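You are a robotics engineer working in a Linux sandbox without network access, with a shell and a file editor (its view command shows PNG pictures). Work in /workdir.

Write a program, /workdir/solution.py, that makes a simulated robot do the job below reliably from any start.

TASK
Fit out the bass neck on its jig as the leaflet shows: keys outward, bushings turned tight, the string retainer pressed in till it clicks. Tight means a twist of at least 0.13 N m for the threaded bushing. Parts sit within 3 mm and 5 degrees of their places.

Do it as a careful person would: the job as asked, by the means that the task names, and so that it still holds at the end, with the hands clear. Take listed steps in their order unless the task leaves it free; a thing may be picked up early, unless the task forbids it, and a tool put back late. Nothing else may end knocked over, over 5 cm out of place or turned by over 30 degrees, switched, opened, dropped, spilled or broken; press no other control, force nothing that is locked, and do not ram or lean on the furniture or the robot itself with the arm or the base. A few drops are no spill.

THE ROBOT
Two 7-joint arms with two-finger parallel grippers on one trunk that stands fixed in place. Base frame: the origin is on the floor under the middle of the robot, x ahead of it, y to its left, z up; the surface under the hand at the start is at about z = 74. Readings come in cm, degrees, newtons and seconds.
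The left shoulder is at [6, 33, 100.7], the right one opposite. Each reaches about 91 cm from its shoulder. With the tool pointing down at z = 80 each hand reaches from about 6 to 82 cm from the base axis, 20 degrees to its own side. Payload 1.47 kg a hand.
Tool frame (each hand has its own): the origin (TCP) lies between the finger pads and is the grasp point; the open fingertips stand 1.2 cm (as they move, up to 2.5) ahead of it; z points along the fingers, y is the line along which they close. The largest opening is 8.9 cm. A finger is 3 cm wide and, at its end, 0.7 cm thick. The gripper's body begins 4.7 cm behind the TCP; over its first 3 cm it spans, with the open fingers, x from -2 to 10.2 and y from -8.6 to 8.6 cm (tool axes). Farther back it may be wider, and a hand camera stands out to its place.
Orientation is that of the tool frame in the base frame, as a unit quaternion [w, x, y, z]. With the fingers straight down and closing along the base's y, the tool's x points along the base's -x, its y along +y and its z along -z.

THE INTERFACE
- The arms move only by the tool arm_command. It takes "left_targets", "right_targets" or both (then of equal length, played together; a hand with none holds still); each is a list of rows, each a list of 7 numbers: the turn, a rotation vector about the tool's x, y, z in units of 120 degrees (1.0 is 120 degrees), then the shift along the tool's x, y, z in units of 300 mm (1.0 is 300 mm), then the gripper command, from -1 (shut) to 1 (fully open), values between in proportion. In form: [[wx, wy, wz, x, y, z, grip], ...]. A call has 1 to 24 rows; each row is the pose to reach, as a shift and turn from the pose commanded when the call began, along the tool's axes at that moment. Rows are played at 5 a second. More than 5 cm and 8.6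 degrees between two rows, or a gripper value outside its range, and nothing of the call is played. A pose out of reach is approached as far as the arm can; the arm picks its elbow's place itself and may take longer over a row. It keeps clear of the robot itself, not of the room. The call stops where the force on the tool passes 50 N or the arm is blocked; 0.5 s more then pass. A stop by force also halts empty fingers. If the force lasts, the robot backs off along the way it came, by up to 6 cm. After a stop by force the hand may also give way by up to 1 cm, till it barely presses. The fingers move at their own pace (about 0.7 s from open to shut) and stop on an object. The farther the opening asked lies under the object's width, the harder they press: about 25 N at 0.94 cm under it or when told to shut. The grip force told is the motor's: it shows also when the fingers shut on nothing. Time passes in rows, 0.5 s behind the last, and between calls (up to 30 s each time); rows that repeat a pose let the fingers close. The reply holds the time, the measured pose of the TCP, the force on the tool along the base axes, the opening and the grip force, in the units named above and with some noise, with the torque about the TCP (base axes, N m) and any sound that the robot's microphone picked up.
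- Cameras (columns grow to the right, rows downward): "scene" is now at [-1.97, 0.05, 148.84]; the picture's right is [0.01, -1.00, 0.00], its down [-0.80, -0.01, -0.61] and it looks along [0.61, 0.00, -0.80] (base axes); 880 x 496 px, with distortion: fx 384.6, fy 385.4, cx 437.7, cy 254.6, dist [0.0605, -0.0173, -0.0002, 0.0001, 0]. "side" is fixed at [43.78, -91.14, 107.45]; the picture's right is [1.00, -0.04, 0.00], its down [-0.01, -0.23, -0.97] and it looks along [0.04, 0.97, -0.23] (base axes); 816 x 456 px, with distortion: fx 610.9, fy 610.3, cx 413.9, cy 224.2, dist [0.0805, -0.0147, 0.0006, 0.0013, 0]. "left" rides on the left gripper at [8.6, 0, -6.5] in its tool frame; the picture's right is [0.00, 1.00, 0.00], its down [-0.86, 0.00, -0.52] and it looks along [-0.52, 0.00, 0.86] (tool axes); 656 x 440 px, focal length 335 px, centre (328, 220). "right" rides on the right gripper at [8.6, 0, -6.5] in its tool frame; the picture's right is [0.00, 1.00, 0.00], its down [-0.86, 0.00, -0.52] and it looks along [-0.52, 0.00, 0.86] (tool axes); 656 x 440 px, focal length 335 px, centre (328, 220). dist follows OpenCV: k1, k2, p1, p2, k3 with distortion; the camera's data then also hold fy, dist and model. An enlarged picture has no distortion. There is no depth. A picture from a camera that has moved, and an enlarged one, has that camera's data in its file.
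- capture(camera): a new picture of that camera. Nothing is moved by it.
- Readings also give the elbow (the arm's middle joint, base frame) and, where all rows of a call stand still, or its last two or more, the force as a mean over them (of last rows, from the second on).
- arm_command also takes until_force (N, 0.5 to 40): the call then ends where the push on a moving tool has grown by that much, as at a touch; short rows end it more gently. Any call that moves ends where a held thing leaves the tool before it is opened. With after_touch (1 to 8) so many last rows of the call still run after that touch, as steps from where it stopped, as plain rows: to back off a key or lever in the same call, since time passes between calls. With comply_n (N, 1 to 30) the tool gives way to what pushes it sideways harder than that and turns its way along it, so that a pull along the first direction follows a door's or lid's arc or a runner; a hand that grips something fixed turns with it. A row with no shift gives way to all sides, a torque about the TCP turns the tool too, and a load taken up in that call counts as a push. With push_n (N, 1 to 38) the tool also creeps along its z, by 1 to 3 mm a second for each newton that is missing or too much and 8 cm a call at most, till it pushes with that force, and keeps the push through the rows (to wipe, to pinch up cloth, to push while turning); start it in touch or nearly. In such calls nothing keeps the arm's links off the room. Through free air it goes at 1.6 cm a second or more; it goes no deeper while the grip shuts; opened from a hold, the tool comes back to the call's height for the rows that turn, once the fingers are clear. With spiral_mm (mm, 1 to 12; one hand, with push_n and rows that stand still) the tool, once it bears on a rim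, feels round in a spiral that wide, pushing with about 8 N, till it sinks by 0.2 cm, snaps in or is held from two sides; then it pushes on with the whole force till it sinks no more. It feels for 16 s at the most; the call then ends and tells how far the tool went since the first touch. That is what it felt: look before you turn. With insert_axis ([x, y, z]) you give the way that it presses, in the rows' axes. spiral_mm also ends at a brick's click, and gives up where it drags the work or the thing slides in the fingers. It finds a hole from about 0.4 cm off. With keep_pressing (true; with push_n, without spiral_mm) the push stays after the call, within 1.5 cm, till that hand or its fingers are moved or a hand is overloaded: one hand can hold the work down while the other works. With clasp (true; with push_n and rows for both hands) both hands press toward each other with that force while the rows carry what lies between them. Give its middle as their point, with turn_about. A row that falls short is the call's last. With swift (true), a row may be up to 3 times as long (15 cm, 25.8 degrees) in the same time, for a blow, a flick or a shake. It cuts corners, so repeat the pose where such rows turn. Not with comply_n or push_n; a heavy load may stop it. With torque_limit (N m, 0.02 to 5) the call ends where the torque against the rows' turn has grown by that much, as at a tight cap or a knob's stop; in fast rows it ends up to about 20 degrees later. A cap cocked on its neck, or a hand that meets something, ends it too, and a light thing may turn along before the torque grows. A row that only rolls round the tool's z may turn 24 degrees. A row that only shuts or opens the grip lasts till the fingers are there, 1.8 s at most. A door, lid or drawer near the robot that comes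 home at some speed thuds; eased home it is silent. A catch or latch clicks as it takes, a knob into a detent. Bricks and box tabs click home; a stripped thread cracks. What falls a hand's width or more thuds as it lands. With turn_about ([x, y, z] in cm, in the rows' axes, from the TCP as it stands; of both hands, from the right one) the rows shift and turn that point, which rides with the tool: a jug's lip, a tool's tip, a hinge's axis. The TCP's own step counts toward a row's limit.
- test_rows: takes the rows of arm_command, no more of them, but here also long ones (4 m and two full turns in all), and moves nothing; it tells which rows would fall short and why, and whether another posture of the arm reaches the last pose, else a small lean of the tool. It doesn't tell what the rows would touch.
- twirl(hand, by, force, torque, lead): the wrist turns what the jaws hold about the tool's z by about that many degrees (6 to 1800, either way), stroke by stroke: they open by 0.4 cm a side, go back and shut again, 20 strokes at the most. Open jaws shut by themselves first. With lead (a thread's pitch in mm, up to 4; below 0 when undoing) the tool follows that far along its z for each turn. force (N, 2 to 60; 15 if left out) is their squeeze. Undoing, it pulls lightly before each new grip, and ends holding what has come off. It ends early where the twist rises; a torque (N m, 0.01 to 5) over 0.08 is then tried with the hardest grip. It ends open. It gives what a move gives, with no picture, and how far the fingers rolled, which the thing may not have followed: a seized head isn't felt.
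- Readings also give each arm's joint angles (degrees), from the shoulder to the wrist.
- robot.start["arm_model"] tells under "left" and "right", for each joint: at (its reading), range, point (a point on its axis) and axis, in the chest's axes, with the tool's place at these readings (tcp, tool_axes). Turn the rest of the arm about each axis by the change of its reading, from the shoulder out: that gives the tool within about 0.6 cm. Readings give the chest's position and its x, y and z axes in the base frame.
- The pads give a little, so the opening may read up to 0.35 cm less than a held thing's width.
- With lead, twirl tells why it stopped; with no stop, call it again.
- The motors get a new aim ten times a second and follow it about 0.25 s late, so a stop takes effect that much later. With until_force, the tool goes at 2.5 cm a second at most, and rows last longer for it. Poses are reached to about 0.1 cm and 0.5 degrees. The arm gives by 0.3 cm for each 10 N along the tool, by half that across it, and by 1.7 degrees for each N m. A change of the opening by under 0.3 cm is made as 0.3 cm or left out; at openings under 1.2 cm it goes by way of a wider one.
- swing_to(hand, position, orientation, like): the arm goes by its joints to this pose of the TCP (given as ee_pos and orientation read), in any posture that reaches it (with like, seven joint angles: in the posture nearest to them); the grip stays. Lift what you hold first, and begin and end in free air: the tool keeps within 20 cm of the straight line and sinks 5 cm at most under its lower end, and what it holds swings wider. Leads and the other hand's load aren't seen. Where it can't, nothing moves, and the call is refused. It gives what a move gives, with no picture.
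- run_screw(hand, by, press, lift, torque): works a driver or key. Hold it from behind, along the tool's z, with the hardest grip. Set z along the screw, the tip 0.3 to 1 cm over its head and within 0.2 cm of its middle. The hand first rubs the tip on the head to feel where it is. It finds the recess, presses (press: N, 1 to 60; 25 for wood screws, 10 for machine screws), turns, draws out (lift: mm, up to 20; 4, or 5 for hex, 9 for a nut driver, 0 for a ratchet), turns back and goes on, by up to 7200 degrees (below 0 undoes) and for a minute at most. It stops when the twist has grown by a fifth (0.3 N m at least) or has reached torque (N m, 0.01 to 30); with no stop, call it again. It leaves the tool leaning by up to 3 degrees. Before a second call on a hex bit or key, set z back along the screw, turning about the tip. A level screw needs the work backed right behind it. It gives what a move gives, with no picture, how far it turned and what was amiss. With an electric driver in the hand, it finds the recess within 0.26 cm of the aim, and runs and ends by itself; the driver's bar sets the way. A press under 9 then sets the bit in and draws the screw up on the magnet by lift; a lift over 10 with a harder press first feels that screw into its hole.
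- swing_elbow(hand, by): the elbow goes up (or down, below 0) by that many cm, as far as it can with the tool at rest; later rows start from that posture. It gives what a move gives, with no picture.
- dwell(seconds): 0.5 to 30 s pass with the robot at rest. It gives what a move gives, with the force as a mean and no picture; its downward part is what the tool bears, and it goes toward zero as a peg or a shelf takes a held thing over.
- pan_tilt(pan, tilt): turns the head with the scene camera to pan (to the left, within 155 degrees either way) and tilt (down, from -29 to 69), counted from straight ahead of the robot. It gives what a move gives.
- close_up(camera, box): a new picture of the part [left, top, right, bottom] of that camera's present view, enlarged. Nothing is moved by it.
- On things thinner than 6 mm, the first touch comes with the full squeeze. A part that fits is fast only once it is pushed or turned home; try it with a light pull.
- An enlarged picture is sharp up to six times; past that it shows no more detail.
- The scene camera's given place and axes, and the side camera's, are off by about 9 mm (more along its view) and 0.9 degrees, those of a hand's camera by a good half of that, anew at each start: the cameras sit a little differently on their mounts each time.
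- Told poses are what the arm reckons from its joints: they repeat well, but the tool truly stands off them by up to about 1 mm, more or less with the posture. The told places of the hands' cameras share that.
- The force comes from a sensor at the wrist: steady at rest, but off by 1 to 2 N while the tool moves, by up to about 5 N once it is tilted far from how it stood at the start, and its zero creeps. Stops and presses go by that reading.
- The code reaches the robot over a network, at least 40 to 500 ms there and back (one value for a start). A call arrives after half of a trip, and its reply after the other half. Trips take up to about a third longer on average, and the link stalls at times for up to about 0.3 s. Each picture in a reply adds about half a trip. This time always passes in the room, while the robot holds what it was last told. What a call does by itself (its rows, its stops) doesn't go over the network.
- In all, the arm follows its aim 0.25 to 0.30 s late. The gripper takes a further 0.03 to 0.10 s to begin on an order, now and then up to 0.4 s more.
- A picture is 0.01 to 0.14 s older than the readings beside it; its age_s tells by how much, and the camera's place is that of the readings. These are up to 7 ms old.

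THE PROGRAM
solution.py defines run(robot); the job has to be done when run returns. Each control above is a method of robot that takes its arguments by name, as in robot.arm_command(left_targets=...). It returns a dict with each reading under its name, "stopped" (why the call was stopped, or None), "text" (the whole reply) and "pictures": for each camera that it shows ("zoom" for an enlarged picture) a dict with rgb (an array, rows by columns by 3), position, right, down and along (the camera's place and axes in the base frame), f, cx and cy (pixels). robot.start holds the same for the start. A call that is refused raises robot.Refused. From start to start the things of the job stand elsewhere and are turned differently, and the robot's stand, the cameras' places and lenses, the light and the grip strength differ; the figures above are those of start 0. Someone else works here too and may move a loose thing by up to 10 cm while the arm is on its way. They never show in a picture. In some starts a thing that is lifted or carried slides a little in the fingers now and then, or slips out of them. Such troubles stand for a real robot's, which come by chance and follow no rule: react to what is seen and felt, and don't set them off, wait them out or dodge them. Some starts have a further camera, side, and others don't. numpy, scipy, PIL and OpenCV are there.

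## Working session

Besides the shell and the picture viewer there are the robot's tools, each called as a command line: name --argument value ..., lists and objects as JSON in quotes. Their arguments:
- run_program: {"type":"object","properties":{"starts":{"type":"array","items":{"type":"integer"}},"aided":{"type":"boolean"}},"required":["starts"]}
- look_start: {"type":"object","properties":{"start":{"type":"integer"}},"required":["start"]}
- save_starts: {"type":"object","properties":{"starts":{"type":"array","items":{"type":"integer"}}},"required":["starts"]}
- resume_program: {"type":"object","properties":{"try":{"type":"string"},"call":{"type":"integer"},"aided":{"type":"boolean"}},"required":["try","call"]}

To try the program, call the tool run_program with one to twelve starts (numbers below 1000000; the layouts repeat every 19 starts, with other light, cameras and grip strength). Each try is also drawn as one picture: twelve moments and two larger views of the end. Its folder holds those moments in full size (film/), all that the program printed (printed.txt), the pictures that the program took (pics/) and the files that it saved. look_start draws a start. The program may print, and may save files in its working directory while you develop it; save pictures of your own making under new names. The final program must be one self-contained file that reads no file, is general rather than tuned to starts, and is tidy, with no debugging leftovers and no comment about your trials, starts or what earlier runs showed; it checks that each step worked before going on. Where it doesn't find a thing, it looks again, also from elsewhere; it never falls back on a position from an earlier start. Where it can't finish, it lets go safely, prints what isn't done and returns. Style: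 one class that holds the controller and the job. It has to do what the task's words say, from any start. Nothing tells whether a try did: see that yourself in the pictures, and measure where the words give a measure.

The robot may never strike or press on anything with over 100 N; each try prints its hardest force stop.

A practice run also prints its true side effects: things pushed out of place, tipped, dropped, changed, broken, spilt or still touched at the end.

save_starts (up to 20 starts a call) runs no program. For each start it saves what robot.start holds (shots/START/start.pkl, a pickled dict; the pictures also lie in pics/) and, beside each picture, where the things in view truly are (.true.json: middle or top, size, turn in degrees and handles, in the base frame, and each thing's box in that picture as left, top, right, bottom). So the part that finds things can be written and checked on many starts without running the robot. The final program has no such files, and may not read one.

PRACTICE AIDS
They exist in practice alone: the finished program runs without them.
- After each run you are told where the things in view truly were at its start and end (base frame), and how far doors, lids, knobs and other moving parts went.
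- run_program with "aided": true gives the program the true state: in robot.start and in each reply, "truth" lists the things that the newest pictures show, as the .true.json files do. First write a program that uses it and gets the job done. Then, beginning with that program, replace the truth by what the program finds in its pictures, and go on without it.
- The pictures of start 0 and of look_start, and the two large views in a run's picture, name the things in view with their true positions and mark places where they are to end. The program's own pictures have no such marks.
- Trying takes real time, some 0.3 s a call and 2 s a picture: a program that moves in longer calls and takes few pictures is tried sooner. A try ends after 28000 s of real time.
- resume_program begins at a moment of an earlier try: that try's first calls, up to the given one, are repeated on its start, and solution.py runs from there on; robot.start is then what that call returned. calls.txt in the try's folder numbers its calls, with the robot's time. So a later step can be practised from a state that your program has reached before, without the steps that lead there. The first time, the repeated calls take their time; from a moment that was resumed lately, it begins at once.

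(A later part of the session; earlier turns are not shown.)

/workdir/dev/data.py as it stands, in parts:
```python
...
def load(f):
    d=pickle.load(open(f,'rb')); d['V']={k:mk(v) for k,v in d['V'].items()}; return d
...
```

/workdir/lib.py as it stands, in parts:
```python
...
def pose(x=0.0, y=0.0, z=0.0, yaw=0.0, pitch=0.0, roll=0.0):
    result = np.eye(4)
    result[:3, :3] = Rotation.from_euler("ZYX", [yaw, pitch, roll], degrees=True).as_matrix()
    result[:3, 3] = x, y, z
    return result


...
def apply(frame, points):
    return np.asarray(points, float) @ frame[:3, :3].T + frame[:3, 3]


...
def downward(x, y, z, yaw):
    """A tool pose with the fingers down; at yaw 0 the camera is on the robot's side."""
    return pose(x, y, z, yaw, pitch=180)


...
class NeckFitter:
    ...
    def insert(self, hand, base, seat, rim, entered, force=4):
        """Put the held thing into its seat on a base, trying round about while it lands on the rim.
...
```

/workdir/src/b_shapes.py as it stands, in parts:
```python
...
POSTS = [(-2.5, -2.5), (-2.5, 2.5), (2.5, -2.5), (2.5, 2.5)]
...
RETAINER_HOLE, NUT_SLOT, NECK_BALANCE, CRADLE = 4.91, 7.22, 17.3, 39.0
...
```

run_program --starts '[2,4,5,6,7,8,9,10]'

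```text
start 2: the program ran to its end; ended at 616 s after 242 calls; force stops 0; side effects: none; picture: runs/015_start2/film.png
truly, at the start (base frame, cm): machine head middle [38.9, 27.5, 76.4], turned 72.0 degrees; machine head middle [38.8, 17.0, 76.4], turned -132.0 degrees; machine head middle [40.3, 37.7, 76.4], turned 179.0 degrees; machine head middle [43.9, 3.1, 76.4], turned -79.0 degrees; bass neck middle [67.3, 5.9, 75.0], turned 100.0 degrees; bone nut middle [32.2, 16.1, 74.6], turned -3.0 degrees; threaded bushing middle [32.9, -0.8, 74.8], turned 110.0 degrees; threaded bushing middle [42.8, -3.5, 75.7], turned -110.0 degrees; threaded bushing middle [36.6, -17.6, 74.8], turned -109.0 degrees; threaded bushing middle [32.0, 10.2, 74.8], turned 80.0 degrees; string retainer middle [37.2, 4.9, 74.8], turned 154.0 degrees; bushing board middle [41.6, -11.3, 74.9], turned -91.0 degrees; power plug middle [53.7, -34.1, 74.5], turned 90.0 degrees; power lead middle [42.5, -36.2, 74.2]; power plug middle [53.7, -38.3, 74.5], turned 90.0 degrees; burnt valve middle [40.8, 64.0, 79.2], turned -90.0 degrees
truly, at the end (base frame, cm): machine head middle [55.9, 28.5, 77.6], turned 90.0 degrees; machine head middle [46.7, 28.6, 77.6], turned -91.0 degrees; machine head middle [55.9, 23.5, 77.6], turned 90.0 degrees; machine head middle [46.7, 23.5, 77.6], turned -90.0 degrees; bass neck middle [51.3, 7.7, 77.6], turned -90.0 degrees; bone nut middle [32.2, 16.1, 74.6], turned -3.0 degrees; threaded bushing middle [32.9, -0.8, 74.8], turned 110.0 degrees; threaded bushing middle [42.8, -3.5, 75.7], turned -110.0 degrees; threaded bushing middle [36.6, -17.6, 74.8], turned -109.0 degrees; threaded bushing middle [48.8, 28.5, 78.0],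 turned 73.0 degrees; string retainer middle [37.2, 4.9, 74.8], turned 154.0 degrees; bushing board middle [41.6, -11.3, 74.9], turned -91.0 degrees; burnt valve middle [40.8, 64.0, 79.2], turned -90.0 degrees; valve holder middle [40.8, 64.0, 74.9], turned -90.0 degrees; power plug middle [53.7, -34.1, 74.5], turned 90.0 degrees; scrap tray middle [55.3, 60.5, 75.5], turned -90.0 degrees
real 503s bushing 2: the bushing has moved|bushing 2: the bushing has moved|bushing 2: the bushing has moved|bushing 2: the bushing has moved|RuntimeError: bushing 2

start 4: the program ran to its end; ended at 558 s after 192 calls; force stops 0; side effects: none; picture: runs/015_start4/film.png
truly, at the start (base frame, cm): machine head middle [45.0, 18.5, 76.4], turned 161.0 degrees; machine head middle [59.6, 24.8, 76.4], turned -148.0 degrees; machine head middle [52.4, -2.2, 76.4], turned -95.0 degrees; machine head middle [43.2, -16.5, 76.4], turned -178.0 degrees; bass neck middle [77.1, -2.1, 75.0], turned -96.0 degrees; bone nut middle [67.8, -1.3, 74.6], turned -17.0 degrees; threaded bushing middle [51.8, -10.0, 74.8], turned 148.0 degrees; threaded bushing middle [43.4, -37.1, 74.8], turned 152.0 degrees; threaded bushing middle [45.6, -2.1, 74.8], turned 36.0 degrees; threaded bushing middle [66.4, -11.1, 74.8], turned 128.0 degrees; string retainer middle [46.0, -7.7, 74.8], turned -157.0 degrees; bushing board middle [48.3, -27.5, 74.9], turned -90.0 degrees; burnt valve middle [50.8, 49.0, 79.2], turned -90.0 degrees; valve holder middle [50.8, 49.0, 74.9], turned -90.0 degrees
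truly, at the end (base frame, cm): machine head middle [65.9, 13.5, 77.6], turned 90.0 degrees; machine head middle [56.7, 13.5, 77.6], turned -91.0 degrees; machine head middle [56.7, 8.5, 77.6], turned -90.0 degrees; machine head middle [65.9, 8.5, 77.6], turned 90.0 degrees; bass neck middle [61.5, -7.2, 77.6], turned -90.0 degrees; bone nut middle [67.8, -1.3, 74.6], turned -17.0 degrees; threaded bushing middle [51.8, -10.0, 74.8], turned 148.0 degrees; threaded bushing middle [43.4, -37.1, 74.8], turned 152.0 degrees; threaded bushing middle [58.8, 13.5, 78.0], turned 12.0 degrees; threaded bushing middle [66.4, -11.1, 74.8], turned 128.0 degrees; string retainer middle [46.0, -7.7, 74.8], turned -157.0 degrees; burnt valve middle [50.8, 49.0, 79.2], turned -90.0 degrees; bushing board middle [48.3, -27.5, 74.9], turned -90.0 degrees; valve holder middle [50.8, 49.0, 74.9], turned -90.0 degrees; power plug middle [63.7, -49.1, 74.5], turned 90.0 degrees; power plug middle [63.7, -53.3, 74.5], turned 90.0 degrees
real 487s bushing 2: neither hand can get at the bushing|bushing 2: neither hand can get at the bushing|bushing 2: neither hand can get at the bushing|bushing 2: neither hand can get at the bushing|RuntimeError: bushing 2

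start 5: the program ran to its end; ended at 1102 s after 327 calls; force stops 0; side effects: none; picture: runs/015_start5/film.png
truly, at the start (base frame, cm): machine head middle [50.3, -6.4, 76.4], turned 18.0 degrees; machine head middle [41.4, 14.9, 76.4], turned 116.0 degrees; machine head middle [63.1, -4.6, 76.4], turned 156.0 degrees; machine head middle [48.7, 7.3, 76.4], turned -71.0 degrees; bass neck middle [74.6, 8.4, 75.0], turned 96.0 degrees; bone nut middle [40.2, 5.5, 74.6], turned -152.0 degrees; threaded bushing middle [38.3, -6.3, 74.8], turned -3.0 degrees; threaded bushing middle [63.7, -24.2, 74.8], turned -96.0 degrees; threaded bushing middle [38.2, -31.6, 74.8], turned 101.0 degrees; threaded bushing middle [58.2, -33.3, 74.8], turned 30.0 degrees; string retainer middle [36.9, -17.7, 74.8], turned 126.0 degrees; bushing board middle [43.3, -22.5, 74.9], turned -90.0 degrees; power lead middle [47.5, -46.2, 74.2]; power plug middle [58.7, -44.1, 74.5], turned 90.0 degrees; power plug middle [58.7, -48.3, 74.5], turned 90.0 degrees; patch lead middle [47.3, -54.7, 74.3]
truly, at the end (base frame, cm): machine head middle [51.7, 13.6, 77.6], turned -91.0 degrees; machine head middle [60.9, 18.5, 77.6], turned 89.0 degrees; machine head middle [60.9, 13.5, 77.6], turned 89.0 degrees; machine head middle [51.7, 18.5, 77.6], turned -91.0 degrees; bass neck middle [56.3, -2.2, 77.6], turned -90.0 degrees; bone nut middle [56.3, 8.8, 78.7], turned -90.0 degrees; threaded bushing middle [53.8, 18.5, 78.0], turned 11.0 degrees; threaded bushing middle [58.8, 18.5, 78.0], turned -48.0 degrees; threaded bushing middle [58.8, 13.5, 78.0], turned 131.0 degrees; threaded bushing middle [53.8, 13.5, 78.0], turned 72.0 degrees; string retainer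 middle [56.3, 11.1, 78.1], turned -175.0 degrees; burnt valve middle [45.8, 54.0, 79.2], turned -90.0 degrees; power lead middle [47.5, -46.2, 74.2]; valve holder middle [45.8, 54.0, 74.9], turned -90.0 degrees; patch lead middle [47.3, -54.7, 74.3]; power lead middle [47.5, -63.4, 74.2]
real 802s

start 6: the program ran to its end; ended at 508 s after 213 calls; force stops 0; side effects: none; picture: runs/015_start6/film.png
truly, at the start (base frame, cm): machine head middle [39.8, 15.6, 76.4], turned 24.0 degrees; machine head middle [47.5, 23.6, 76.4], turned -69.0 degrees; machine head middle [44.8, 31.4, 76.4], turned -106.0 degrees; machine head middle [48.6, -7.2, 76.4], turned 128.0 degrees; bass neck middle [74.7, -3.5, 75.0], turned -85.0 degrees; bone nut middle [37.7, -26.1, 74.6], turned -132.0 degrees; threaded bushing middle [43.0, -1.1, 74.8], turned -83.0 degrees; threaded bushing middle [36.1, -38.3, 74.8], turned -58.0 degrees; threaded bushing middle [40.8, -9.1, 74.8], turned 153.0 degrees; threaded bushing middle [48.6, 4.5, 74.8], turned -39.0 degrees; string retainer middle [63.7, -24.4, 74.8], turned -166.0 degrees; bushing board middle [43.3, -27.5, 74.9], turned -90.0 degrees; burnt valve middle [45.8, 49.0, 79.2], turned -90.0 degrees; valve holder middle [45.8, 49.0, 74.9], turned -90.0 degrees
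truly, at the end (base frame, cm): machine head middle [60.9, 13.5, 77.6], turned 90.0 degrees; machine head middle [51.7, 13.5, 77.6], turned -90.0 degrees; machine head middle [51.7, 8.5, 77.6], turned -90.0 degrees; machine head middle [60.9, 8.5, 77.6], turned 91.0 degrees; bass neck middle [56.4, -7.5, 77.9], turned -90.0 degrees; bone nut middle [37.7, -26.1, 74.6], turned -132.0 degrees; threaded bushing middle [43.0, -1.1, 74.8], turned -83.0 degrees; threaded bushing middle [36.1, -38.3, 74.8], turned -58.0 degrees; threaded bushing middle [40.8, -9.1, 74.8], turned 153.0 degrees; threaded bushing middle [48.6, 4.5, 74.8], turned -39.0 degrees; string retainer middle [63.7, -24.4, 74.8], turned -166.0 degrees; power lead middle [47.5, -51.2, 74.2]; bushing board middle [43.3, -27.5, 74.9], turned -90.0 degrees; patch lead middle [47.3, -59.7, 74.3]; power plug middle [58.7, -49.1, 74.5], turned 90.0 degrees; power lead middle [47.5, -68.4, 74.2]
real 523s neck: the neck is not down on the machine heads|neck: no neck was found|neck: no neck was found|neck: no neck was found|RuntimeError: neck

start 7: the program ran to its end; ended at 441 s after 181 calls; force stops 0; side effects: none; picture: runs/015_start7/film.png
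truly, at the start (base frame, cm): machine head middle [60.1, 20.3, 76.4], turned 16.0 degrees; machine head middle [53.3, 2.7, 76.4], turned -1.0 degrees; machine head middle [61.5, -3.1, 76.4], turned 159.0 degrees; machine head middle [60.8, 7.0, 76.4], turned -75.0 degrees; bass neck middle [86.3, -5.7, 75.0], turned -82.0 degrees; bone nut middle [64.4, -22.6, 74.6], turned 70.0 degrees; threaded bushing middle [62.1, 13.3, 74.8], turned 74.0 degrees; threaded bushing middle [53.0, -26.2, 74.8], turned 142.0 degrees; threaded bushing middle [63.6, -9.6, 74.8], turned 151.0 degrees; threaded bushing middle [59.8, -15.6, 75.6], turned 73.0 degrees; string retainer middle [55.8, -6.5, 74.8], turned -100.0 degrees; bushing board middle [58.5, -22.7, 74.9], turned -90.0 degrees; burnt valve middle [60.8, 54.0, 79.2], turned -90.0 degrees
truly, at the end (base frame, cm): machine head middle [75.9, 18.5, 77.6], turned 91.0 degrees; machine head middle [66.7, 13.5, 77.6], turned -90.0 degrees; machine head middle [75.9, 13.5, 77.6], turned 90.0 degrees; machine head middle [66.7, 18.5, 77.6], turned -90.0 degrees; bass neck middle [86.3, -5.7, 75.0], turned -82.0 degrees; bone nut middle [64.4, -22.6, 74.6], turned 70.0 degrees; threaded bushing middle [60.3, 6.0, 74.8], turned 60.0 degrees; threaded bushing middle [53.0, -26.2, 74.8], turned 142.0 degrees; threaded bushing middle [63.6, -9.6, 74.8], turned 151.0 degrees; threaded bushing middle [59.8, -15.6, 75.6], turned 73.0 degrees; string retainer middle [55.8, -6.5, 74.8], turned -100.0 degrees; bushing board middle [58.5, -22.7, 74.9], turned -90.0 degrees; power plug middle [73.7, -44.1, 74.5], turned 90.0 degrees; burnt valve middle [60.8, 54.0, 79.2], turned -90.0 degrees; power plug middle [73.7, -48.3, 74.5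], turned 90.0 degrees; power lead middle [62.5, -46.2, 74.2]
real 521s head 3: the head has moved|neck: neither hand can get at the neck|neck: neither hand can get at the neck|neck: neither hand can get at the neck|neck: neither hand can get at the neck|RuntimeError: neck

start 8: the program ran to its end; ended at 331 s after 155 calls; force stops 0; side effects: none; picture: runs/015_start8/film.png
truly, at the start (base frame, cm): machine head middle [29.3, 39.5, 76.4], turned 32.0 degrees; machine head middle [27.4, 20.3, 76.4], turned 39.0 degrees; machine head middle [41.6, 26.5, 76.4], turned 71.0 degrees; machine head middle [22.4, -27.3, 76.4], turned 11.0 degrees; bass neck middle [58.6, 9.9, 75.0], turned -85.0 degrees; bone nut middle [47.8, 12.1, 74.6], turned 134.0 degrees; threaded bushing middle [26.5, 7.3, 74.8], turned -16.0 degrees; threaded bushing middle [33.0, 7.4, 74.8], turned -143.0 degrees; threaded bushing middle [34.1, -8.7, 74.8], turned 144.0 degrees; threaded bushing middle [35.4, -28.7, 74.8], turned 38.0 degrees; string retainer middle [51.5, -25.6, 74.8], turned -94.0 degrees; bushing board middle [28.3, -22.5, 74.9], turned -90.0 degrees; scrap tray middle [45.3, 50.5, 75.5], turned -90.0 degrees; burnt valve middle [30.8, 54.0, 79.2], turned -90.0 degrees; valve holder middle [30.8, 54.0, 74.9], turned -90.0 degrees
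truly, at the end (base frame, cm): machine head middle [36.7, 13.5, 77.6], turned -90.0 degrees; machine head middle [36.7, 18.5, 77.6], turned -90.0 degrees; machine head middle [45.9, 18.5, 77.6], turned 90.0 degrees; machine head middle [22.4, -27.3, 76.4], turned 11.0 degrees; bass neck middle [58.6, 9.9, 75.0], turned -85.0 degrees; bone nut middle [26.5, 0.0, 74.6], turned 90.0 degrees; threaded bushing middle [26.5, 7.3, 74.8], turned -16.0 degrees; threaded bushing middle [33.0, 7.4, 74.8], turned -143.0 degrees; threaded bushing middle [34.1, -8.7, 74.8], turned 144.0 degrees; threaded bushing middle [35.4, -28.7, 74.8], turned 38.0 degrees; string retainer middle [51.5, -25.6, 74.8], turned -94.0 degrees; burnt valve middle [30.8, 54.0, 79.2], turned -90.0 degrees; valve holder middle [30.8, 54.0, 74.9], turned -90.0 degrees; bushing board middle [28.3, -22.5, 74.9], turned -90.0 degrees; scrap tray middle [45.3, 50.5, 75.5], turned -90.0 degrees; new valve middle [40.6, 72.4, 83.3], turned -90.0 degrees
real 325s head 4: swing_to was refused: it found no way there; nothing moved|head 4: swing_to was refused: it found no way there; nothing moved|head 4: swing_to was refused: it found no way there; nothing moved|head 4: swing_to was refused: it found no way there; nothing moved|RuntimeError: head 4

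start 9: the program ran to its end; ended at 1206 s after 380 calls; force stops 0; side effects: none; picture: runs/015_start9/film.png
truly, at the start (base frame, cm): machine head middle [40.6, 21.0, 76.4], turned 91.0 degrees; machine head middle [35.3, 31.8, 76.4], turned -71.0 degrees; machine head middle [35.6, 2.1, 76.4], turned -2.0 degrees; machine head middle [41.6, 14.3, 76.4], turned -99.0 degrees; bass neck middle [67.2, 0.2, 75.0], turned -90.0 degrees; bone nut middle [45.3, -20.2, 74.6], turned 21.0 degrees; threaded bushing middle [43.8, -5.3, 74.8], turned 49.0 degrees; threaded bushing middle [58.7, -36.2, 74.8], turned -169.0 degrees; threaded bushing middle [57.5, -16.6, 74.8], turned -36.0 degrees; threaded bushing middle [35.5, -6.1, 74.8], turned -49.0 degrees; string retainer middle [41.9, -10.9, 74.8], turned -90.0 degrees; bushing board middle [38.3, -27.5, 74.9], turned -90.0 degrees; power plug middle [53.7, -49.1, 74.5], turned 90.0 degrees; power lead middle [42.5, -51.2, 74.2]
truly, at the end (base frame, cm): machine head middle [55.9, 13.5, 77.6], turned 90.0 degrees; machine head middle [55.9, 8.5, 77.6], turned 89.0 degrees; machine head middle [46.7, 8.5, 77.6], turned -91.0 degrees; machine head middle [46.7, 13.5, 77.6], turned -90.0 degrees; bass neck middle [51.4, -7.2, 77.6], turned -90.0 degrees; bone nut middle [51.4, 3.9, 78.7], turned 90.0 degrees; threaded bushing middle [48.8, 13.5, 78.0], turned 74.0 degrees; threaded bushing middle [53.8, 8.5, 78.0], turned -108.0 degrees; threaded bushing middle [48.8, 8.5, 78.0], turned -48.0 degrees; threaded bushing middle [53.8, 13.5, 78.0], turned -47.0 degrees; string retainer middle [51.4, 6.1, 78.1], turned -76.0 degrees; burnt valve middle [40.8, 49.0, 79.2], turned -90.0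 degrees; valve holder middle [40.8, 49.0, 74.9], turned -90.0 degrees; power lead middle [42.5, -51.2, 74.2]; patch lead middle [42.3, -59.7, 74.3]; bushing board middle [38.3, -27.5, 74.9], turned -90.0 degrees
real 881s retainer: the retainer is not properly in the fingers

start 10: the program ran to its end; ended at 1256 s after 305 calls; force stops 0; side effects: none; picture: runs/015_start10/film.png
truly, at the start (base frame, cm): machine head middle [49.2, 39.4, 76.4], turned 155.0 degrees; machine head middle [39.4, 30.3, 76.4], turned 45.0 degrees; machine head middle [38.6, 23.2, 76.4], turned 91.0 degrees; machine head middle [34.2, 15.3, 76.4], turned -164.0 degrees; bass neck middle [67.3, 11.4, 75.0], turned -95.0 degrees; bone nut middle [37.2, 5.7, 74.6], turned 72.0 degrees; threaded bushing middle [31.9, 27.2, 74.8], turned -92.0 degrees; threaded bushing middle [58.1, 14.7, 74.8], turned -67.0 degrees; threaded bushing middle [49.5, -21.7, 74.8], turned 160.0 degrees; threaded bushing middle [41.0, 11.0, 74.8], turned 89.0 degrees; string retainer middle [46.5, -3.5, 75.0], turned -157.0 degrees; bushing board middle [38.3, -12.5, 74.9], turned -90.0 degrees; burnt valve middle [40.8, 64.0, 79.2], turned -90.0 degrees; power lead middle [42.5, -36.2, 74.2]; power plug middle [53.7, -34.1, 74.5], turned 90.0 degrees
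truly, at the end (base frame, cm): machine head middle [46.7, 28.5, 77.6], turned -91.0 degrees; machine head middle [55.9, 23.5, 77.6], turned 89.0 degrees; machine head middle [55.9, 28.4, 77.6], turned 89.0 degrees; machine head middle [46.7, 23.5, 77.6], turned -91.0 degrees; bass neck middle [51.3, 7.8, 77.6], turned -90.0 degrees; bone nut middle [51.3, 18.8, 78.7], turned 90.0 degrees; threaded bushing middle [48.8, 23.5, 78.0], turned -107.0 degrees; threaded bushing middle [48.8, 28.5, 78.0], turned -106.0 degrees; threaded bushing middle [53.8, 23.5, 78.0], turned -166.0 degrees; threaded bushing middle [53.8, 28.5, 78.0], turned 74.0 degrees; string retainer middle [46.5, -3.5, 75.0], turned -157.0 degrees; bushing board middle [38.3, -12.5, 74.9], turned -90.0 degrees; burnt valve middle [40.8, 64.0, 79.2], turned -90.0 degrees; valve holder middle [40.8, 64.0, 74.9], turned -90.0 degrees; power plug middle [53.7, -34.1, 74.5], turned 90.0 degrees; scrap tray middle [55.3, 60.5, 75.5], turned -90.0 degrees
real 939s bushing 3: the bushing is not properly in the fingers|retainer: neither hand can get at the retainer|retainer: neither hand can get at the retainer|retainer: neither hand can get at the retainer|retainer: neither hand can get at the retainer|RuntimeError: retainer
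```

```bash
cd /workdir
echo --- 6; ./lg 15:6 "== fit_neck" 150 | sed '/-> press/q' | grep -v "move<press\|grip<press"; echo --- 8; ./lg 15:8 "== fit_head (2.5, 2.5)" 170 | head -12; grep -A12 "== fit_head (2.5, 2.5)" runs/015_start8/log.txt | head -14 | cut -c1-200; echo --- 9;  ./lg 15:9 "== fit_retainer" 150 | sed '/^retainer/q' | tail -14; echo --- 10; ./lg 15:10 "== fit_bushing (2.5, -2.5)" 150 | sed '/^bushing/q' | tail
```

```text
--- 6
== fit_neck () call 96
 fit take neck [100] sup 1.00 [73.09 14.69 74. ] yaw -85.2 d [-0.04 0.16 0 0. 0 -1.22]
 fit take neck [100] sup 1.00 [73.09 14.69 74. ] yaw -85.2 d [0 0 0 0. 0 0.]
#101 195s move<take l n=2 {'uf': 5} [74.45 -1.47 76.89] yaw 94.8 tilt 30.2 w 6.79 F [0.0, 0.5, 0.4] 
#102 197s grip<take l n=2 [74.45 -1.45 76.91] yaw 94.8 tilt 30.1 w 4.80 F [-0.2, 0.7, 0.4] 
#103 198s move<take l n=3 [74.43 -1.46 78.09] yaw 94.8 tilt 30.0 w 4.80 F [0.1, 0.5, -3.3] 
 fit sight_held neck [104] sup 0.99 [73.03 14.67 75.21] yaw -85.2 d [-0.03 0.05 0 0 0 -0.08]
 fit sight_held neck [104] sup 0.99 [73.04 14.68 75.3 ] yaw -85.2 d [ 0.01 0.03 -0.08 0.29 -0.24 0.11]
#105 202s move<carry l n=12 [56.19 -5.18 85.99] yaw 89.7 tilt 30.1 w 4.80 F [0.0, 0.6, -3.1] 
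 fit sight_held neck [106] sup 1.00 [56.27 11.01 83.09] yaw -90.3 d [ 0 -0.03 0 0. 0 0.06]
 fit sight_held neck [106] sup 1.00 [56.27 11.01 83.2 ] yaw -90.3 d [ 0.06 -0.03 -0.1 0.24 -0.3 0.19]
#107 204s move<lower l n=3 [56.3 -5.15 83.94] yaw 89.7 tilt 30.0 w 4.76 F [-0.3, 0.4, -3.4] 
#108 208s move<lower l n=21 {'uf': 4} [56.35 -5.27 80.48] yaw 89.6 tilt 30.2 w 4.76 F [-0.2, 0.7, -2.3] r17 TOUCH
 -> lower 0.965
#109 209s grip<release l n=2 [56.26 -5.25 80.49] yaw 89.6 tilt 30.2 w 5.81 F [-0.1, 0.5, 0.3] 
#115 222s press l n=24 {'uf': 10} [56.31 10.95 80.93] yaw 180.0 tilt 0.2 w 0.00 F [-0.4, 0.3, 1.0] r18 TOUCH
 -> press 0.47
--- 8
== fit_head (2.5, 2.5) call 82
 fit take nut [85, 88] sup 0.88 [47.77 12.06 74. ] yaw 134.0 d [0 0.01 0 0. 0 -0.05]
 fit take nut [88] sup 1.00 [47.73 12.01 74. ] yaw 134.1 d [-0.01 0.06 0 0. 0 0.09]
#89 174s move<take l n=3 {'uf': 5} [48.78 13.05 77.26] yaw -136.0 tilt 0.1 w 1.88 F [-0.2, 0.2, 0.3] 
#90 176s grip<take l n=2 [48.77 13.06 77.25] yaw -135.4 tilt 0.1 w 0.60 F [-0.2, 0.3, 0.4] 
#91 178s move<take l n=5 [49.36 13.41 78.4 ] yaw -135.4 tilt 0.1 w 0.60 F [-0.1, 0.1, 0.1] 
#92 181s move<carry l n=14 [27.78 0.01 78.57] yaw 180.0 tilt 0.5 w 0.60 F [-0.1, 0.3, 0.3] 
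#93 182s move<lower l n=2 [27.78 0 77.93] yaw -180.0 tilt 0.2 w 0.60 F [-0.1, 0.2, 0.2] 
#94 184s move<lower l n=6 {'uf': 4} [27.79 0 77.54] yaw -180.0 tilt 0.2 w 0.60 F [-0.1, 0.2, 0.5] r4 TOUCH
 -> lower 0.309
#95 185s grip<release l n=2 [27.8 0 77.54] yaw -180.0 tilt 0.2 w 1.60 F [-0.2, 0.3, 0.4] 
head 4: swing_to was refused: it found no way there; nothing moved
== fit_head (2.5, 2.5) call 82
#83 163s move<rise arm_c l n=3  [38.   13.48 88.03] yaw 0.3 tilt 19.9 w 1.88 F [-0.1, -0.2, 0.4] q [34, -20, 0, 158, -25, 28, -125] M [0.01, 0.03, 0.0] 
#84 168s swing<travel<look_down swing l n=0  [43.89 12.09 89.  ] yaw 179.9 tilt 31.4 w 1.88 F [0.0, -0.4, 0.6] q [26, -12, 4, 152, -51, 19, 76] M [0.04, 0.07, 0.03] 
   fit <genexpr> nut [85] sup 1.00 [47.77 12.07 74.  ] yaw 134.1 d [-0.    0.12  0.    0.    0.   -0.9 ]
   fit <genexpr> nut [85] sup 1.00 [47.77 12.07 74.  ] yaw 134.1 d [-0.   0.   0.   0.   0.  -0.9]
#86 170s swing<travel<take swing l n=0  [48.91 13.09 87.98] yaw -136.0 tilt 0.1 w 1.88 F [-0.1, 0.2, 0.4] q [25, 7, 0, 124, 0, 49, 69] M [-0.04, 0.0, -0.01] 
#87 172s move<travel arm_c l n=3  [48.79 13.07 81.24] yaw -136.1 tilt 0.1 w 1.88 F [-0.1, 0.0, 0.5] q [25, 14, 0, 127, 0, 39, 69] M [-0.03, -0.01, -0.01] 
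   fit take nut [85, 88] sup 0.88 [47.77 12.06 74.  ] yaw 134.0 d [-0.    0.01  0.    0.    0.   -0.05]
   fit take nut [88] sup 1.00 [47.73 12.01 74.  ] yaw 134.1 d [-0.01  0.06  0.    0.    0.    0.09]
#89 174s move<take arm_c l n=3 {'until_force': 5} [48.78 13.05 77.26] yaw -136.0 tilt 0.1 w 1.88 F [-0.2, 0.2, 0.3] q [25, 19, 0, 128, 0, 32, 69] M [-0.04, -0.01, -0.01] 
#90 176s grip<take arm_c l n=2  [48.77 13.06 77.25] yaw -135.4 tilt 0.1 w 0.60 F [-0.2, 0.3, 0.4] q [25, 19, 0, 128, 0, 32, 70] M [-0.06, -0.02, -0.01] 
#91 178s move<take arm_c l n=5  [49.36 13.41 78.4 ] yaw -135.4 tilt 0.1 w 0.60 F [-0.1, 0.1, 0.1] q [24, 18, 0, 127, 0, 35, 69] M [-0.04, -0.01, -0.01] 
#92 181s move<carry arm_c l n=14  [27.78  0.01 78.57] yaw 180.0 tilt 0.5 w 0.60 F [-0.1, 0.3, 0.3] q [39, 7, 17, 144, -3, 30, 59] M [-0.07, 0.0, 0.0] 
--
--- 9
== fit_retainer () call 303
 fit take retainer [307, 310] sup 0.70 [ 41.87 -10.35 74.8 ] yaw 89.8 d [ 0 -0.07 0 -0.17 0 0. ]
 fit take retainer [310] sup 0.97 [ 41.87 -10.35 74.8 ] yaw 89.7 d [ 0 0 0 0.15 0 0 ]
#311 1066s move<take r n=3 {'uf': 5} [ 41.83 -12.7 76.83] yaw 89.8 tilt 0.4 w 1.63 F [-0.3, 0.0, 0.2] 
#312 1067s grip<take r n=2 [ 41.83 -12.71 76.83] yaw 89.8 tilt 0.4 w 0.39 F [-0.5, -0.1, 0.2] 
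#313 1069s move<take r n=3 [ 41.82 -12.69 78. ] yaw 89.8 tilt 0.4 w 0.39 F [0.0, 0.0, 0.1] 
#315 1072s swing<hand_over<fit_retainer swing r n=0 [45.06 -3.08 89.74] yaw 89.8 tilt 45.0 w 0.00 F [0.3, 0.6, 1.2] 
retainer: the retainer is not properly in the fingers
--- 10
== fit_bushing (2.5, -2.5) call 157
 fit take bushing [160, 163] sup 0.67 [31.87 27.36 74. ] yaw 29.1 d [0 0 0. 0 0. 0.46]
 fit take bushing [163] sup 0.95 [31.78 27.27 74. ] yaw 28.4 d [-0.12 -0.04 0 0. 0 -0.66]
#164 635s move<take l n=3 {'uf': 5} [31.73 27.3 77.53] yaw 178.5 tilt 0.1 w 2.62 F [0.4, -0.1, 0.1] 
#165 637s grip<take l n=2 [31.7 27.31 77.51] yaw 178.5 tilt 0.1 w 0.00 F [0.3, -0.2, 0.1] 
bushing 3: the bushing is not properly in the fingers
```

```bash
cd /workdir && for s in 2 4 5 6 7 8 9 10; do echo "$s: $(grep -h -- '-> \|^== fit' runs/015_start$s/log.txt | sed 's/== fit_\([a-z]*\).*/\1/; s/ *-> lower//; s/ *-> press/ P/' | tr '\n' ' ' | tr -s ' ')"; done; grep -h "sight_held neck" runs/015_start*/log.txt | awk 'NR%2==0' | cut -c1-130
```

```text
2: head -0.032 head -0.012 head 0.328 -0.032 head 0.028 neck 0.295 P -0.03 bushing 2.621 2.6 2.6 2.65 2.6 2.55 0.55 bushing bushing bushing bushing 
4: head 0.078 head -0.002 head 0.028 head 0.008 neck 0.176 P 0.0 bushing 2.641 0.631 bushing bushing bushing bushing 
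5: head -0.022 head -0.052 head 0.028 head -0.022 neck 0.118 P -0.1 bushing 0.621 bushing 0.001 0.581 bushing 0.011 0.642 bushing 0.011 2.601 2.525 2.553 2.54 2.52 0.531 nut 0.612 0.652 0.632 0.641 0.641 0.021 P -0.08 retainer 0.094 P -0.04 
6: head 0.368 -0.012 head -0.042 head -0.002 head -0.082 neck 0.965 P 0.47 neck neck neck 
7: head 0.008 head 0.028 head 0.031 head -0.012 head 0.008 neck neck neck neck 
8: head 0.328 -0.011 head 0.028 head -0.035 head 0.309 head head head 
9: head 0.408 0.488 0.428 0.488 0.488 0.438 0.028 head 0.018 head 0.328 0.378 -0.032 head 0.028 neck 0.043 P -0.02 bushing 2.641 2.611 2.601 2.631 0.531 bushing 2.561 2.595 0.586 bushing 0.151 0.731 bushing 0.081 0.651 nut 0.051 0.022 P 0.0 retainer retainer 0.023 0.083 P 0.06 
10: head 0.018 head 0.078 head -0.012 head 0.058 neck 0.07 P -0.06 bushing 2.571 2.628 0.557 bushing 0.611 bushing bushing 2.661 0.571 bushing 0.611 nut 0.042 P -0.05 retainer retainer retainer retainer 
   fit sight_held neck [100] sup 0.99 [68.54 29.89 75.28] yaw -94.1 d [-0.01  0.1  -0.12  0.11 -0.28 -0.21]
   fit sight_held neck [102] sup 0.95 [51.36 26.16 83.01] yaw -89.8 d [ 0.01 -0.01  0.02  0.12  0.08  0.01]
   fit sight_held neck [104] sup 0.97 [ 70.42 -12.19  75.18] yaw 99.9 d [ 0.01  0.02  0.02 -0.13  0.12 -0.08]
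   fit sight_held neck [109] sup 0.93 [51.34 26.08 83.09] yaw -90.3 d [ 0.03 -0.02  0.05 -0.02  0.23  0.11]
   fit sight_held neck [101] sup 0.95 [78.85 16.13 75.28] yaw -95.7 d [ 0.02  0.09  0.03 -0.19  0.2   0.28]
   fit sight_held neck [103] sup 0.95 [61.23 11.08 83.14] yaw -90.0 d [-0.01  0.01  0.01 -0.15 -0.06 -0.09]
   fit sight_held neck [100] sup 0.92 [76.34 -9.83 75.24] yaw 95.8 d [-0.01  0.02  0.07  0.    0.26 -0.19]
   fit sight_held neck [105] sup 0.95 [56.08 16.1  82.97] yaw -89.9 d [ 0.06  0.03  0.09 -0.17  0.31  0.01]
   fit sight_held neck [104] sup 0.99 [73.04 14.68 75.3 ] yaw -85.2 d [ 0.01  0.03 -0.08  0.29 -0.24  0.11]
   fit sight_held neck [106] sup 1.00 [56.27 11.01 83.2 ] yaw -90.3 d [ 0.06 -0.03 -0.1   0.24 -0.3   0.19]
   fit sight_held neck [133] sup 0.99 [67.01 18.41 75.34] yaw -89.4 d [ 0.05  0.11 -0.18  0.03 -0.2  -0.31]
   fit sight_held neck [133] sup 0.35 [67.57 18.25 73.04] yaw -90.2 d [ 0.22 -0.45  1.12  1.47  4.11  0.58]
   fit sight_held neck [133] sup 0.58 [66.87 18.58 75.  ] yaw -89.0 d [ 0.58  0.25  0.16  0.09  0.52 -0.62]
   fit sight_held neck [133] sup 0.66 [66.86 18.72 75.56] yaw -88.8 d [ 0.44  0.25 -1.41 -0.51 -1.68 -0.86]
   fit sight_held neck [133] sup 0.66 [67.01 18.21 75.31] yaw -89.3 d [-0.45  0.11 -0.15 -0.32 -0.16 -0.32]
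   fit sight_held neck [133] sup 0.25 [67.45 17.62 73.74] yaw -89.8 d [ 0.14 -0.33  0.42  0.56  1.69  0.15]
   fit sight_held neck [135] sup 0.98 [51.3  10.98 82.96] yaw -90.2 d [ 0.   -0.01  0.   -0.   -0.    0.03]
```

```bash
cd /workdir && ./lg 15:2 "== fit_bushing" 150 | sed '/twirl/q' | sed -n '/carry/,$p' | awk '!/sight_held/ || !(n++%2)' | sed 's/tilt//; s/move<//; s/ w 1.6.//; s/ d \[.*//; s/{.uf.: 8}//' | cut -c1-100; ./lg 15:9 "== fit_head" 150 | sed '/release/q' | sed -n '/carry/,$p' | awk '!/sight_held/ || !(n++%2)' | sed 's/tilt//; s/move<//; s/ w 0.8.//; s/ d \[.*//; s/{.uf.: 4}//' | grep -v "insert<\|insert l" | cut -c1-100
```

```text
#129 247s carry l n=14 [48.75 28.55 84.55] yaw 179.8  0.2 w 1.72 F [-0.3, 0.1, -0.1] 
 fit sight_held bushing [130] sup 0.98 [48.83 28.54 81.06] yaw 29.3
 fit insert head [130] sup 0.91 [48.77 28.49 75.2 ] yaw -90.0
#131 249s lower l n=2 [48.65 28.54 83.91] yaw -179.7  0.2 w 1.72 F [-0.3, 0.1, -0.1] 
#132 250s lower l n=16  [48.74 28.44 83.33] yaw -179.7  0.2 w 1.72 F [-0.3, 0.0, -0.2] r6 TOUCH
 -> lower 2.621
#133 252s insert l n=2 [48.69 28.46 84.25] yaw -179.7  0.2 w 1.72 F [-0.2, 0.0, -0.3] 
 fit sight_held bushing [134] sup 0.85 [48.75 28.44 80.76] yaw 29.7
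 fit insert head [134] sup 0.87 [48.76 28.5 75.2 ] yaw -90.0
#135 253s lower l n=2 [48.55 28.48 83.89] yaw -179.7  3.0 w 1.72 F [-0.4, 0.1, -0.1] 
#136 255s lower l n=16  [48.59 28.45 83.3 ] yaw -179.8  2.9 F [-0.6, 0.2, 0.2] r6 TOUCH
 -> lower 2.6
#137 256s insert l n=2 [48.57 28.54 84.28] yaw -179.7  3.0 F [-0.2, 0.0, -0.1] 
 fit sight_held bushing [138] sup 0.97 [48.74 28.53 80.8 ] yaw 29.9
 fit insert head [138] sup 0.87 [48.79 28.48 75.2 ] yaw -90.0
#139 257s lower l n=2 [48.61 28.53 83.82] yaw -179.7  3.0 F [-0.3, 0.3, -0.2] 
#140 259s lower l n=16  [48.62 28.52 83.3 ] yaw -179.7  2.9 F [-0.9, 0.2, 0.4] r5 TOUCH
 -> lower 2.6
#141 260s insert l n=2 [48.61 28.52 84.23] yaw -179.7  3.0 F [-0.2, 0.1, -0.3] 
 fit sight_held bushing [142] sup 0.97 [48.78 28.51 80.75] yaw 29.9
 fit insert head [142] sup 0.86 [48.82 28.49 75.2 ] yaw -90.0
#143 262s lower l n=2 [48.69 28.53 83.82] yaw -179.7  3.0 F [-0.4, 0.0, -0.2] 
#144 263s lower l n=16  [48.67 28.52 83.35] yaw -179.7  2.9 F [-0.9, 0.3, 0.7] r5 TOUCH
 -> lower 2.65
#145 264s insert l n=2 [48.67 28.52 84.24] yaw -179.7  3.0 F [-0.1, -0.1, -0.4] 
 fit sight_held bushing [146] sup 0.96 [48.83 28.51 80.76] yaw 30.1
 fit insert head [146] sup 0.84 [48.78 28.49 75.2 ] yaw -90.0
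#147 266s lower l n=2 [48.72 28.53 83.86] yaw -179.7  3.0 F [-0.1, 0.1, -0.3] 
#148 268s lower l n=16  [48.63 28.5 83.3 ] yaw -179.8  2.9 F [-1.2, 0.2, 0.9] r5 TOUCH
 -> lower 2.6
#149 269s insert l n=2 [48.61 28.5 84.21] yaw -179.7  3.0 F [-0.3, 0.0, -0.1] 
 fit sight_held bushing [150] sup 0.96 [48.77 28.49 80.73] yaw 30.0
 fit insert head [150] sup 0.84 [48.79 28.49 75.2 ] yaw -90.0
#151 270s lower l n=2 [48.67 28.49 83.81] yaw -179.7  3.0 F [-0.2, 0.1, -0.2] 
#152 272s lower l n=16  [48.62 28.47 83.25] yaw -179.7  3.0 F [-1.2, 0.1, -0.4] r6 TOUCH
 -> lower 2.55
#153 273s insert l n=3 [48.67 28.48 84.31] yaw -179.8  2.7 F [-0.4, 0.0, -0.4] 
 fit sight_held bushing [154] sup 0.96 [48.81 28.46 80.83] yaw 30.2
 fit insert head [154] sup 0.89 [48.79 28.49 75.2 ] yaw -90.0
#155 275s lower l n=2 [48.56 28.45 83.87] yaw 179.8  2.5 F [-0.1, 0.0, -0.2] 
#156 278s lower l n=16  [48.65 28.5 81.25] yaw 179.8  2.8 F [0.1, 0.2, -0.1] r14 TOUCH
 -> lower 0.55
#157 280s grip<release l n=2 [48.62 28.49 81.23] yaw 179.8  2.8 w 2.64 F [-0.4, 0.1, -0.1] 
#158 281s fit_bushing l n=2 [48.73 28.52 81.33] yaw 179.8  0.2 w 2.64 F [-0.2, -0.1, -0.1] 
#159 341s fit_bushing<attempt twirl l n=0 {'by': 1800, 'force': 15, 'torque': 0.19, 'lead': 0.9} [48
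#46 102s carry l n=6 [48.77 13.48 81.51] yaw 14.9  0.1 F [-0.1, -0.1, -0.6] 
 fit sight_held head [47] sup 0.82 [48.7 13.48 76.62] yaw -90.2
 fit insert jig [47] sup 0.80 [51.28 10.97 74. ] yaw -90.0
#48 103s lower l n=2 [48.9 13.48 80.88] yaw 14.9  0.1 F [-0.1, -0.2, -0.4] 
#49 105s lower l n=6  [48.83 13.46 80.5 ] yaw 14.9  0.1 F [-0.5, -0.1, 0.0] r4 TOUCH
 -> lower 0.408
 fit sight_held head [51] sup 0.82 [48.75 13.47 76.4 ] yaw -90.2
 fit insert jig [51] sup 0.80 [51.31 10.96 74. ] yaw -90.1
#52 108s lower l n=2 [48.91 13.46 80.91] yaw 14.9  0.1 F [-0.2, 0.0, -0.7] 
#53 109s lower l n=6  [48.97 13.45 80.58] yaw 14.9  0.1 F [-0.3, 0.0, 0.2] r3 TOUCH
 -> lower 0.488
 fit sight_held head [55] sup 0.82 [48.79 13.46 76.38] yaw -89.7
 fit insert jig [55] sup 0.80 [51.26 10.96 74. ] yaw -90.0
#56 112s lower l n=2 [48.85 13.49 80.9 ] yaw 15.4  0.1 F [-0.1, -0.2, -0.7] 
#57 113s lower l n=6  [48.87 13.54 80.52] yaw 15.4  0.1 F [-0.6, -0.2, 0.0] r3 TOUCH
 -> lower 0.428
 fit sight_held head [59] sup 0.81 [48.74 13.56 76.43] yaw -89.8
 fit insert jig [59] sup 0.81 [51.28 10.96 74. ] yaw -90.1
#60 116s lower l n=2 [48.84 13.45 80.94] yaw 14.9  0.3 F [0.0, -0.1, -0.6] 
#61 117s lower l n=6  [48.91 13.44 80.58] yaw 14.9  0.4 F [-0.3, 0.2, 0.3] r4 TOUCH
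 -> lower 0.488
 fit sight_held head [63] sup 0.82 [48.78 13.45 76.42] yaw -90.3
 fit insert jig [63] sup 0.80 [51.25 10.97 74. ] yaw -90.1
#64 120s lower l n=2 [48.91 13.45 80.82] yaw 14.9  0.1 F [-0.2, -0.1, -0.7] 
#65 122s lower l n=6  [48.9 13.42 80.58] yaw 14.9  0.2 F [0.0, 0.1, 0.1] r3 TOUCH
 -> lower 0.488
 fit sight_held head [67] sup 0.80 [48.8 13.44 76.35] yaw -90.2
 fit insert jig [67] sup 0.79 [51.26 10.97 74. ] yaw -90.1
#68 124s lower l n=2 [48.82 13.44 80.89] yaw 14.9  0.1 F [-0.1, 0.0, -0.6] 
#69 126s lower l n=6  [48.81 13.44 80.53] yaw 14.9  0.1 F [-0.5, 0.0, -0.1] r3 TOUCH
 -> lower 0.438
 fit sight_held head [71] sup 0.83 [48.74 13.44 76.42] yaw -90.2
 fit insert jig [71] sup 0.80 [51.29 10.97 74. ] yaw -90.1
#72 128s lower l n=2 [48.84 13.43 80.83] yaw 14.9  0.1 F [0.0, -0.1, -0.6] 
#73 130s lower l n=6  [48.81 13.48 80.12] yaw 15.2  0.3 F [-0.4, 0.0, 0.2] r6 TOUCH
 -> lower 0.028
#74 132s grip<release l n=2 [48.81 13.48 80.12] yaw 15.2  0.3 w 1.89 F [-0.2, -0.1, 0.0] 
```

```bash
cd /workdir/dev && cat > t21.py <<'EOF'
from data import *
import re, collections
rows=collections.defaultdict(list)
def vec(l): return np.array(re.search(r'\[\s*([-\d. ]+?)\s*\] yaw',l).group(1).split(),float)
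for f in sorted(glob.glob('/workdir/runs/015_start*/log.txt')):
    L=open(f).read().split('\n')
    for i,l in enumerate(L):
        if 'fit insert' not in l: continue
        j=i-1; S=[]
        while 'sight_held' in L[j]: S.insert(0,L[j]); j-=1
        kind=S[0].split()[2]; sup=[float(s.split('sup ')[1][:4]) for s in S]; sup[0]+=.08
        if np.argmax(sup)>0: continue
        part=vec(S[0]); t0=vec(L[j]); yaw=float(L[j].split('yaw ')[1].split()[0]); t1=vec(L[i+1]); t2=vec(L[i+2]); h=float(L[i+3].split()[-1])
        base=vec(l); by=float(l.split('yaw ')[1].split()[0]); B=pose(*base,by)
        seats={'head':[(x,y,0) for x,y in POSTS],'bushing':[(0,0,0)],'nut':[(NUT_SLOT,0,0)],'retainer':[(RETAINER_HOLE,0,0)]}[kind]
        g=min(apply(B,seats),key=lambda p:norm((p-part)[:2]))
        ok=h<{'head':.3,'bushing':1.5,'nut':.35,'retainer':.45}[kind]
        e1=(part+t1-t0-g)[:2]; e2=(part+t2-t0-g)[:2]; R=downward(0,0,0,yaw)[:2,:2]
        rows[kind].append((ok,*e1,*e2,*(R.T@e1),*(R.T@e2),*(R.T@(part-t0)[:2])))
np.set_printoptions(precision=3)
for k,r in rows.items():
    r=np.array(r)
    for ok in (1,0):
        q=r[r[:,0]==ok,1:]
        if len(q): print(k,ok,len(q),'base start/end | tool start/end | inhand\n   mean',q.mean(0),'\n   std ',q.std(0))
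EOF
python3 t21.py; cd ..; grep -h "^   jig" runs/015_start*/log.txt | sed 's/array//g; s/  */ /g' | cut -c1-170
```

```text
head 1 29 base start/end | tool start/end | inhand
   mean [-0.011 -0.003  0.028 -0.003 -0.002 -0.     0.013 -0.001 -0.044  0.006] 
   std  [0.034 0.039 0.031 0.031 0.039 0.036 0.036 0.036 0.219 0.026]
head 0 11 base start/end | tool start/end | inhand
   mean [ 0.013 -0.009  0.037 -0.02  -0.01  -0.015 -0.032 -0.03  -0.043  0.017] 
   std  [0.041 0.022 0.042 0.039 0.041 0.021 0.042 0.037 0.255 0.015]
bushing 1 14 base start/end | tool start/end | inhand
   mean [-0.011  0.005 -0.006 -0.013 -0.01  -0.003 -0.012  0.01   0.051  0.005] 
   std  [0.053 0.044 0.045 0.029 0.054 0.044 0.045 0.028 0.12  0.025]
bushing 0 16 base start/end | tool start/end | inhand
   mean [ 0.008  0.033  0.008 -0.006  0.008 -0.032  0.008  0.006  0.083  0.01 ] 
   std  [0.045 0.03  0.043 0.03  0.045 0.03  0.043 0.03  0.105 0.014]
nut 1 3 base start/end | tool start/end | inhand
   mean [-0.05   0.013  0.06  -0.007 -0.05  -0.013  0.06   0.007 -0.003 -0.027] 
   std  [0.004 0.026 0.014 0.005 0.004 0.026 0.014 0.005 0.038 0.045]
nut 0 4 base start/end | tool start/end | inhand
   mean [-0.002  0.01   0.021  0.005 -0.002 -0.01   0.021 -0.005 -0.042 -0.065] 
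   std  [0.014 0.031 0.042 0.027 0.014 0.031 0.042 0.027 0.008 0.018]
retainer 1 2 base start/end | tool start/end | inhand
   mean [ 0.039  0.04   0.009 -0.005  0.039 -0.04   0.009  0.005 -0.07   0.01 ] 
   std  [0.067 0.02  0.013 0.005 0.067 0.02  0.013 0.005 0.04  0.04 ]
 jig [(([51.28, 26.18]), -89.64, ([ 0.95, 0.41, 0.48, 0.37, 0.22, -0.18])), (([51.21, 26.03]), -89.81, ([-0.23, -0.23, -0.29, -0.1 , -0.49, 0. ]))]
 jig [(([51.28, 26.03]), -90.01, ([-0.12, 0.24, 0.79, -0.09, 0.27, 0.63])), (([51.34, 26.02]), -90.07, ([ 0.04, 0.13, -0.48, 0.15, 0.07, 0.43]))]
 jig [(([61.31, 11. ]), -90.0, ([ 0.47, 0.44, 0. , -0.18, -0.41, 0.15])), (([61.21, 11.08]), -89.92, ([-0.46, -0.33, -0.25, 0.21, -0.41, -0.15]))]
 jig [(([56.19, 16.12]), -89.98, ([-0.12, -0.04, 0.13, -0.17, 0.25, -0.2 ])), (([56.42, 15.94]), -90.11, ([-0.19, 0.27, 0.17, 0.64, -0.46, 0.38]))]
 jig [(([56.27, 10.96]), -90.13, ([ 0.4 , -0.3 , -0.16, -0.47, -0.69, 0.28])), (([56.18, 11.05]), -89.88, ([-0.2 , 0.23, -0.29, -0.52, -0. , 0.08]))]
 jig [(([71.26, 16.02]), -90.1, ([-0.05, -0.45, 0.35, 0.27, -0.26, -0.1 ])), (([71.23, 16.08]), -89.88, ([ 0.05, -0.11, -0.41, -0.12, 0.28, -0.06]))]
 jig [(([41.28, 16.04]), -89.83, ([ 0.01, -0.5 , 1.32, -0.36, -0.16, -0.61])), (([41.2 , 15.99]), -89.93, ([-0.31, -0.33, 0.13, 0.21, 0.56, -0.33]))]
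 jig [(([51.25, 10.97]), -89.99, ([-0.74, -0.36, -0.45, -0.25, -0.43, -0.4 ])), (([51.3 , 11.02]), -90.04, ([ 0.2 , -0.07, -0.75, -0.39, 0.82, -0.11]))]
```

```bash
cd /workdir
grep -n -B4 "^head 4" runs/015_start8/log.txt | cut -c1-190 | head -8; sed -n 95,102p runs/015_start8/calls.txt | cut -c1-260; python3 - <<'EOF'
import pickle,numpy as np
s=pickle.load(open('/workdir/shots/8/start.pkl','rb'))
m=s['arm_model']['left']; print(np.round(m['point'],1).tolist(), m['range'], s['chest position'])
EOF
```

```text
107-#94 184s move<lower arm_c l n=6 {'until_force': 4} [27.79 -0.   77.54] yaw -180.0 tilt 0.2 w 0.60 F [-0.1, 0.2, 0.5] q [39, 8, 17, 144, -5, 28, 60] M [-0.06, -0.01, -0.01] stopped in row
108-   -> lower 0.309
109-#95 185s grip<release arm_c l n=2  [27.8  -0.   77.54] yaw -180.0 tilt 0.2 w 1.60 F [-0.2, 0.3, 0.4] q [39, 8, 17, 144, -5, 28, 60] M [-0.06, -0.01, -0.01] 
110-#96 187s move<rise arm_c l n=4  [27.79  0.07 88.05] yaw 180.0 tilt 0.1 w 1.60 F [-0.1, 0.5, 0.4] q [39, -8, 18, 140, 3, 47, 54] M [-0.08, -0.01, -0.01] 
111:head 4: swing_to was refused: it found no way there; nothing moved
--
120-#109 211s swing<travel<look_down swing r n=0  [ 43.4  -16.89 100.02] yaw 180.0 tilt 31.2 w 8.88 F [-0.1, -0.3, -0.2] q [27, -32, 1, 151, -24, 35, 45] M [0.05, -0.03, 0.02] 
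121-   things [('neck', [56.9, 28.2], -84), ('board', [28.3, -22.5], 90), ('head', [22.0, -25.2], 10), ('bushing', [33.0, 7.4], 30), ('bushing', [34.0, -8.7], 30), ('bushing', [35.3, -28.8],
95 185.2 s arm_command
96 186.7 s arm_command
97 188.2 s arm_command
98 189.3 s arm_command
99 193.7 s swing_to
100 193.9 s capture
101 198.3 s swing_to
102 198.4 s capture
[[6.0, 33.0, 0.0], [6.0, 33.0, 0.0], [3.7, 51.2, 22.9], [7.9, 49.0, 25.0], [35.3, 27.2, 28.4], [35.3, 27.2, 28.4], [40.8, 21.9, 18.7]] [[-175.0, 175.0], [-116.0, 118.0], [-175.0, 175.0], [-3.0, 181.0], [-175.0, 175.0], [-95.0, 178.0], [-175.0, 175.0]] [0.0, 0.01, 100.69]
```

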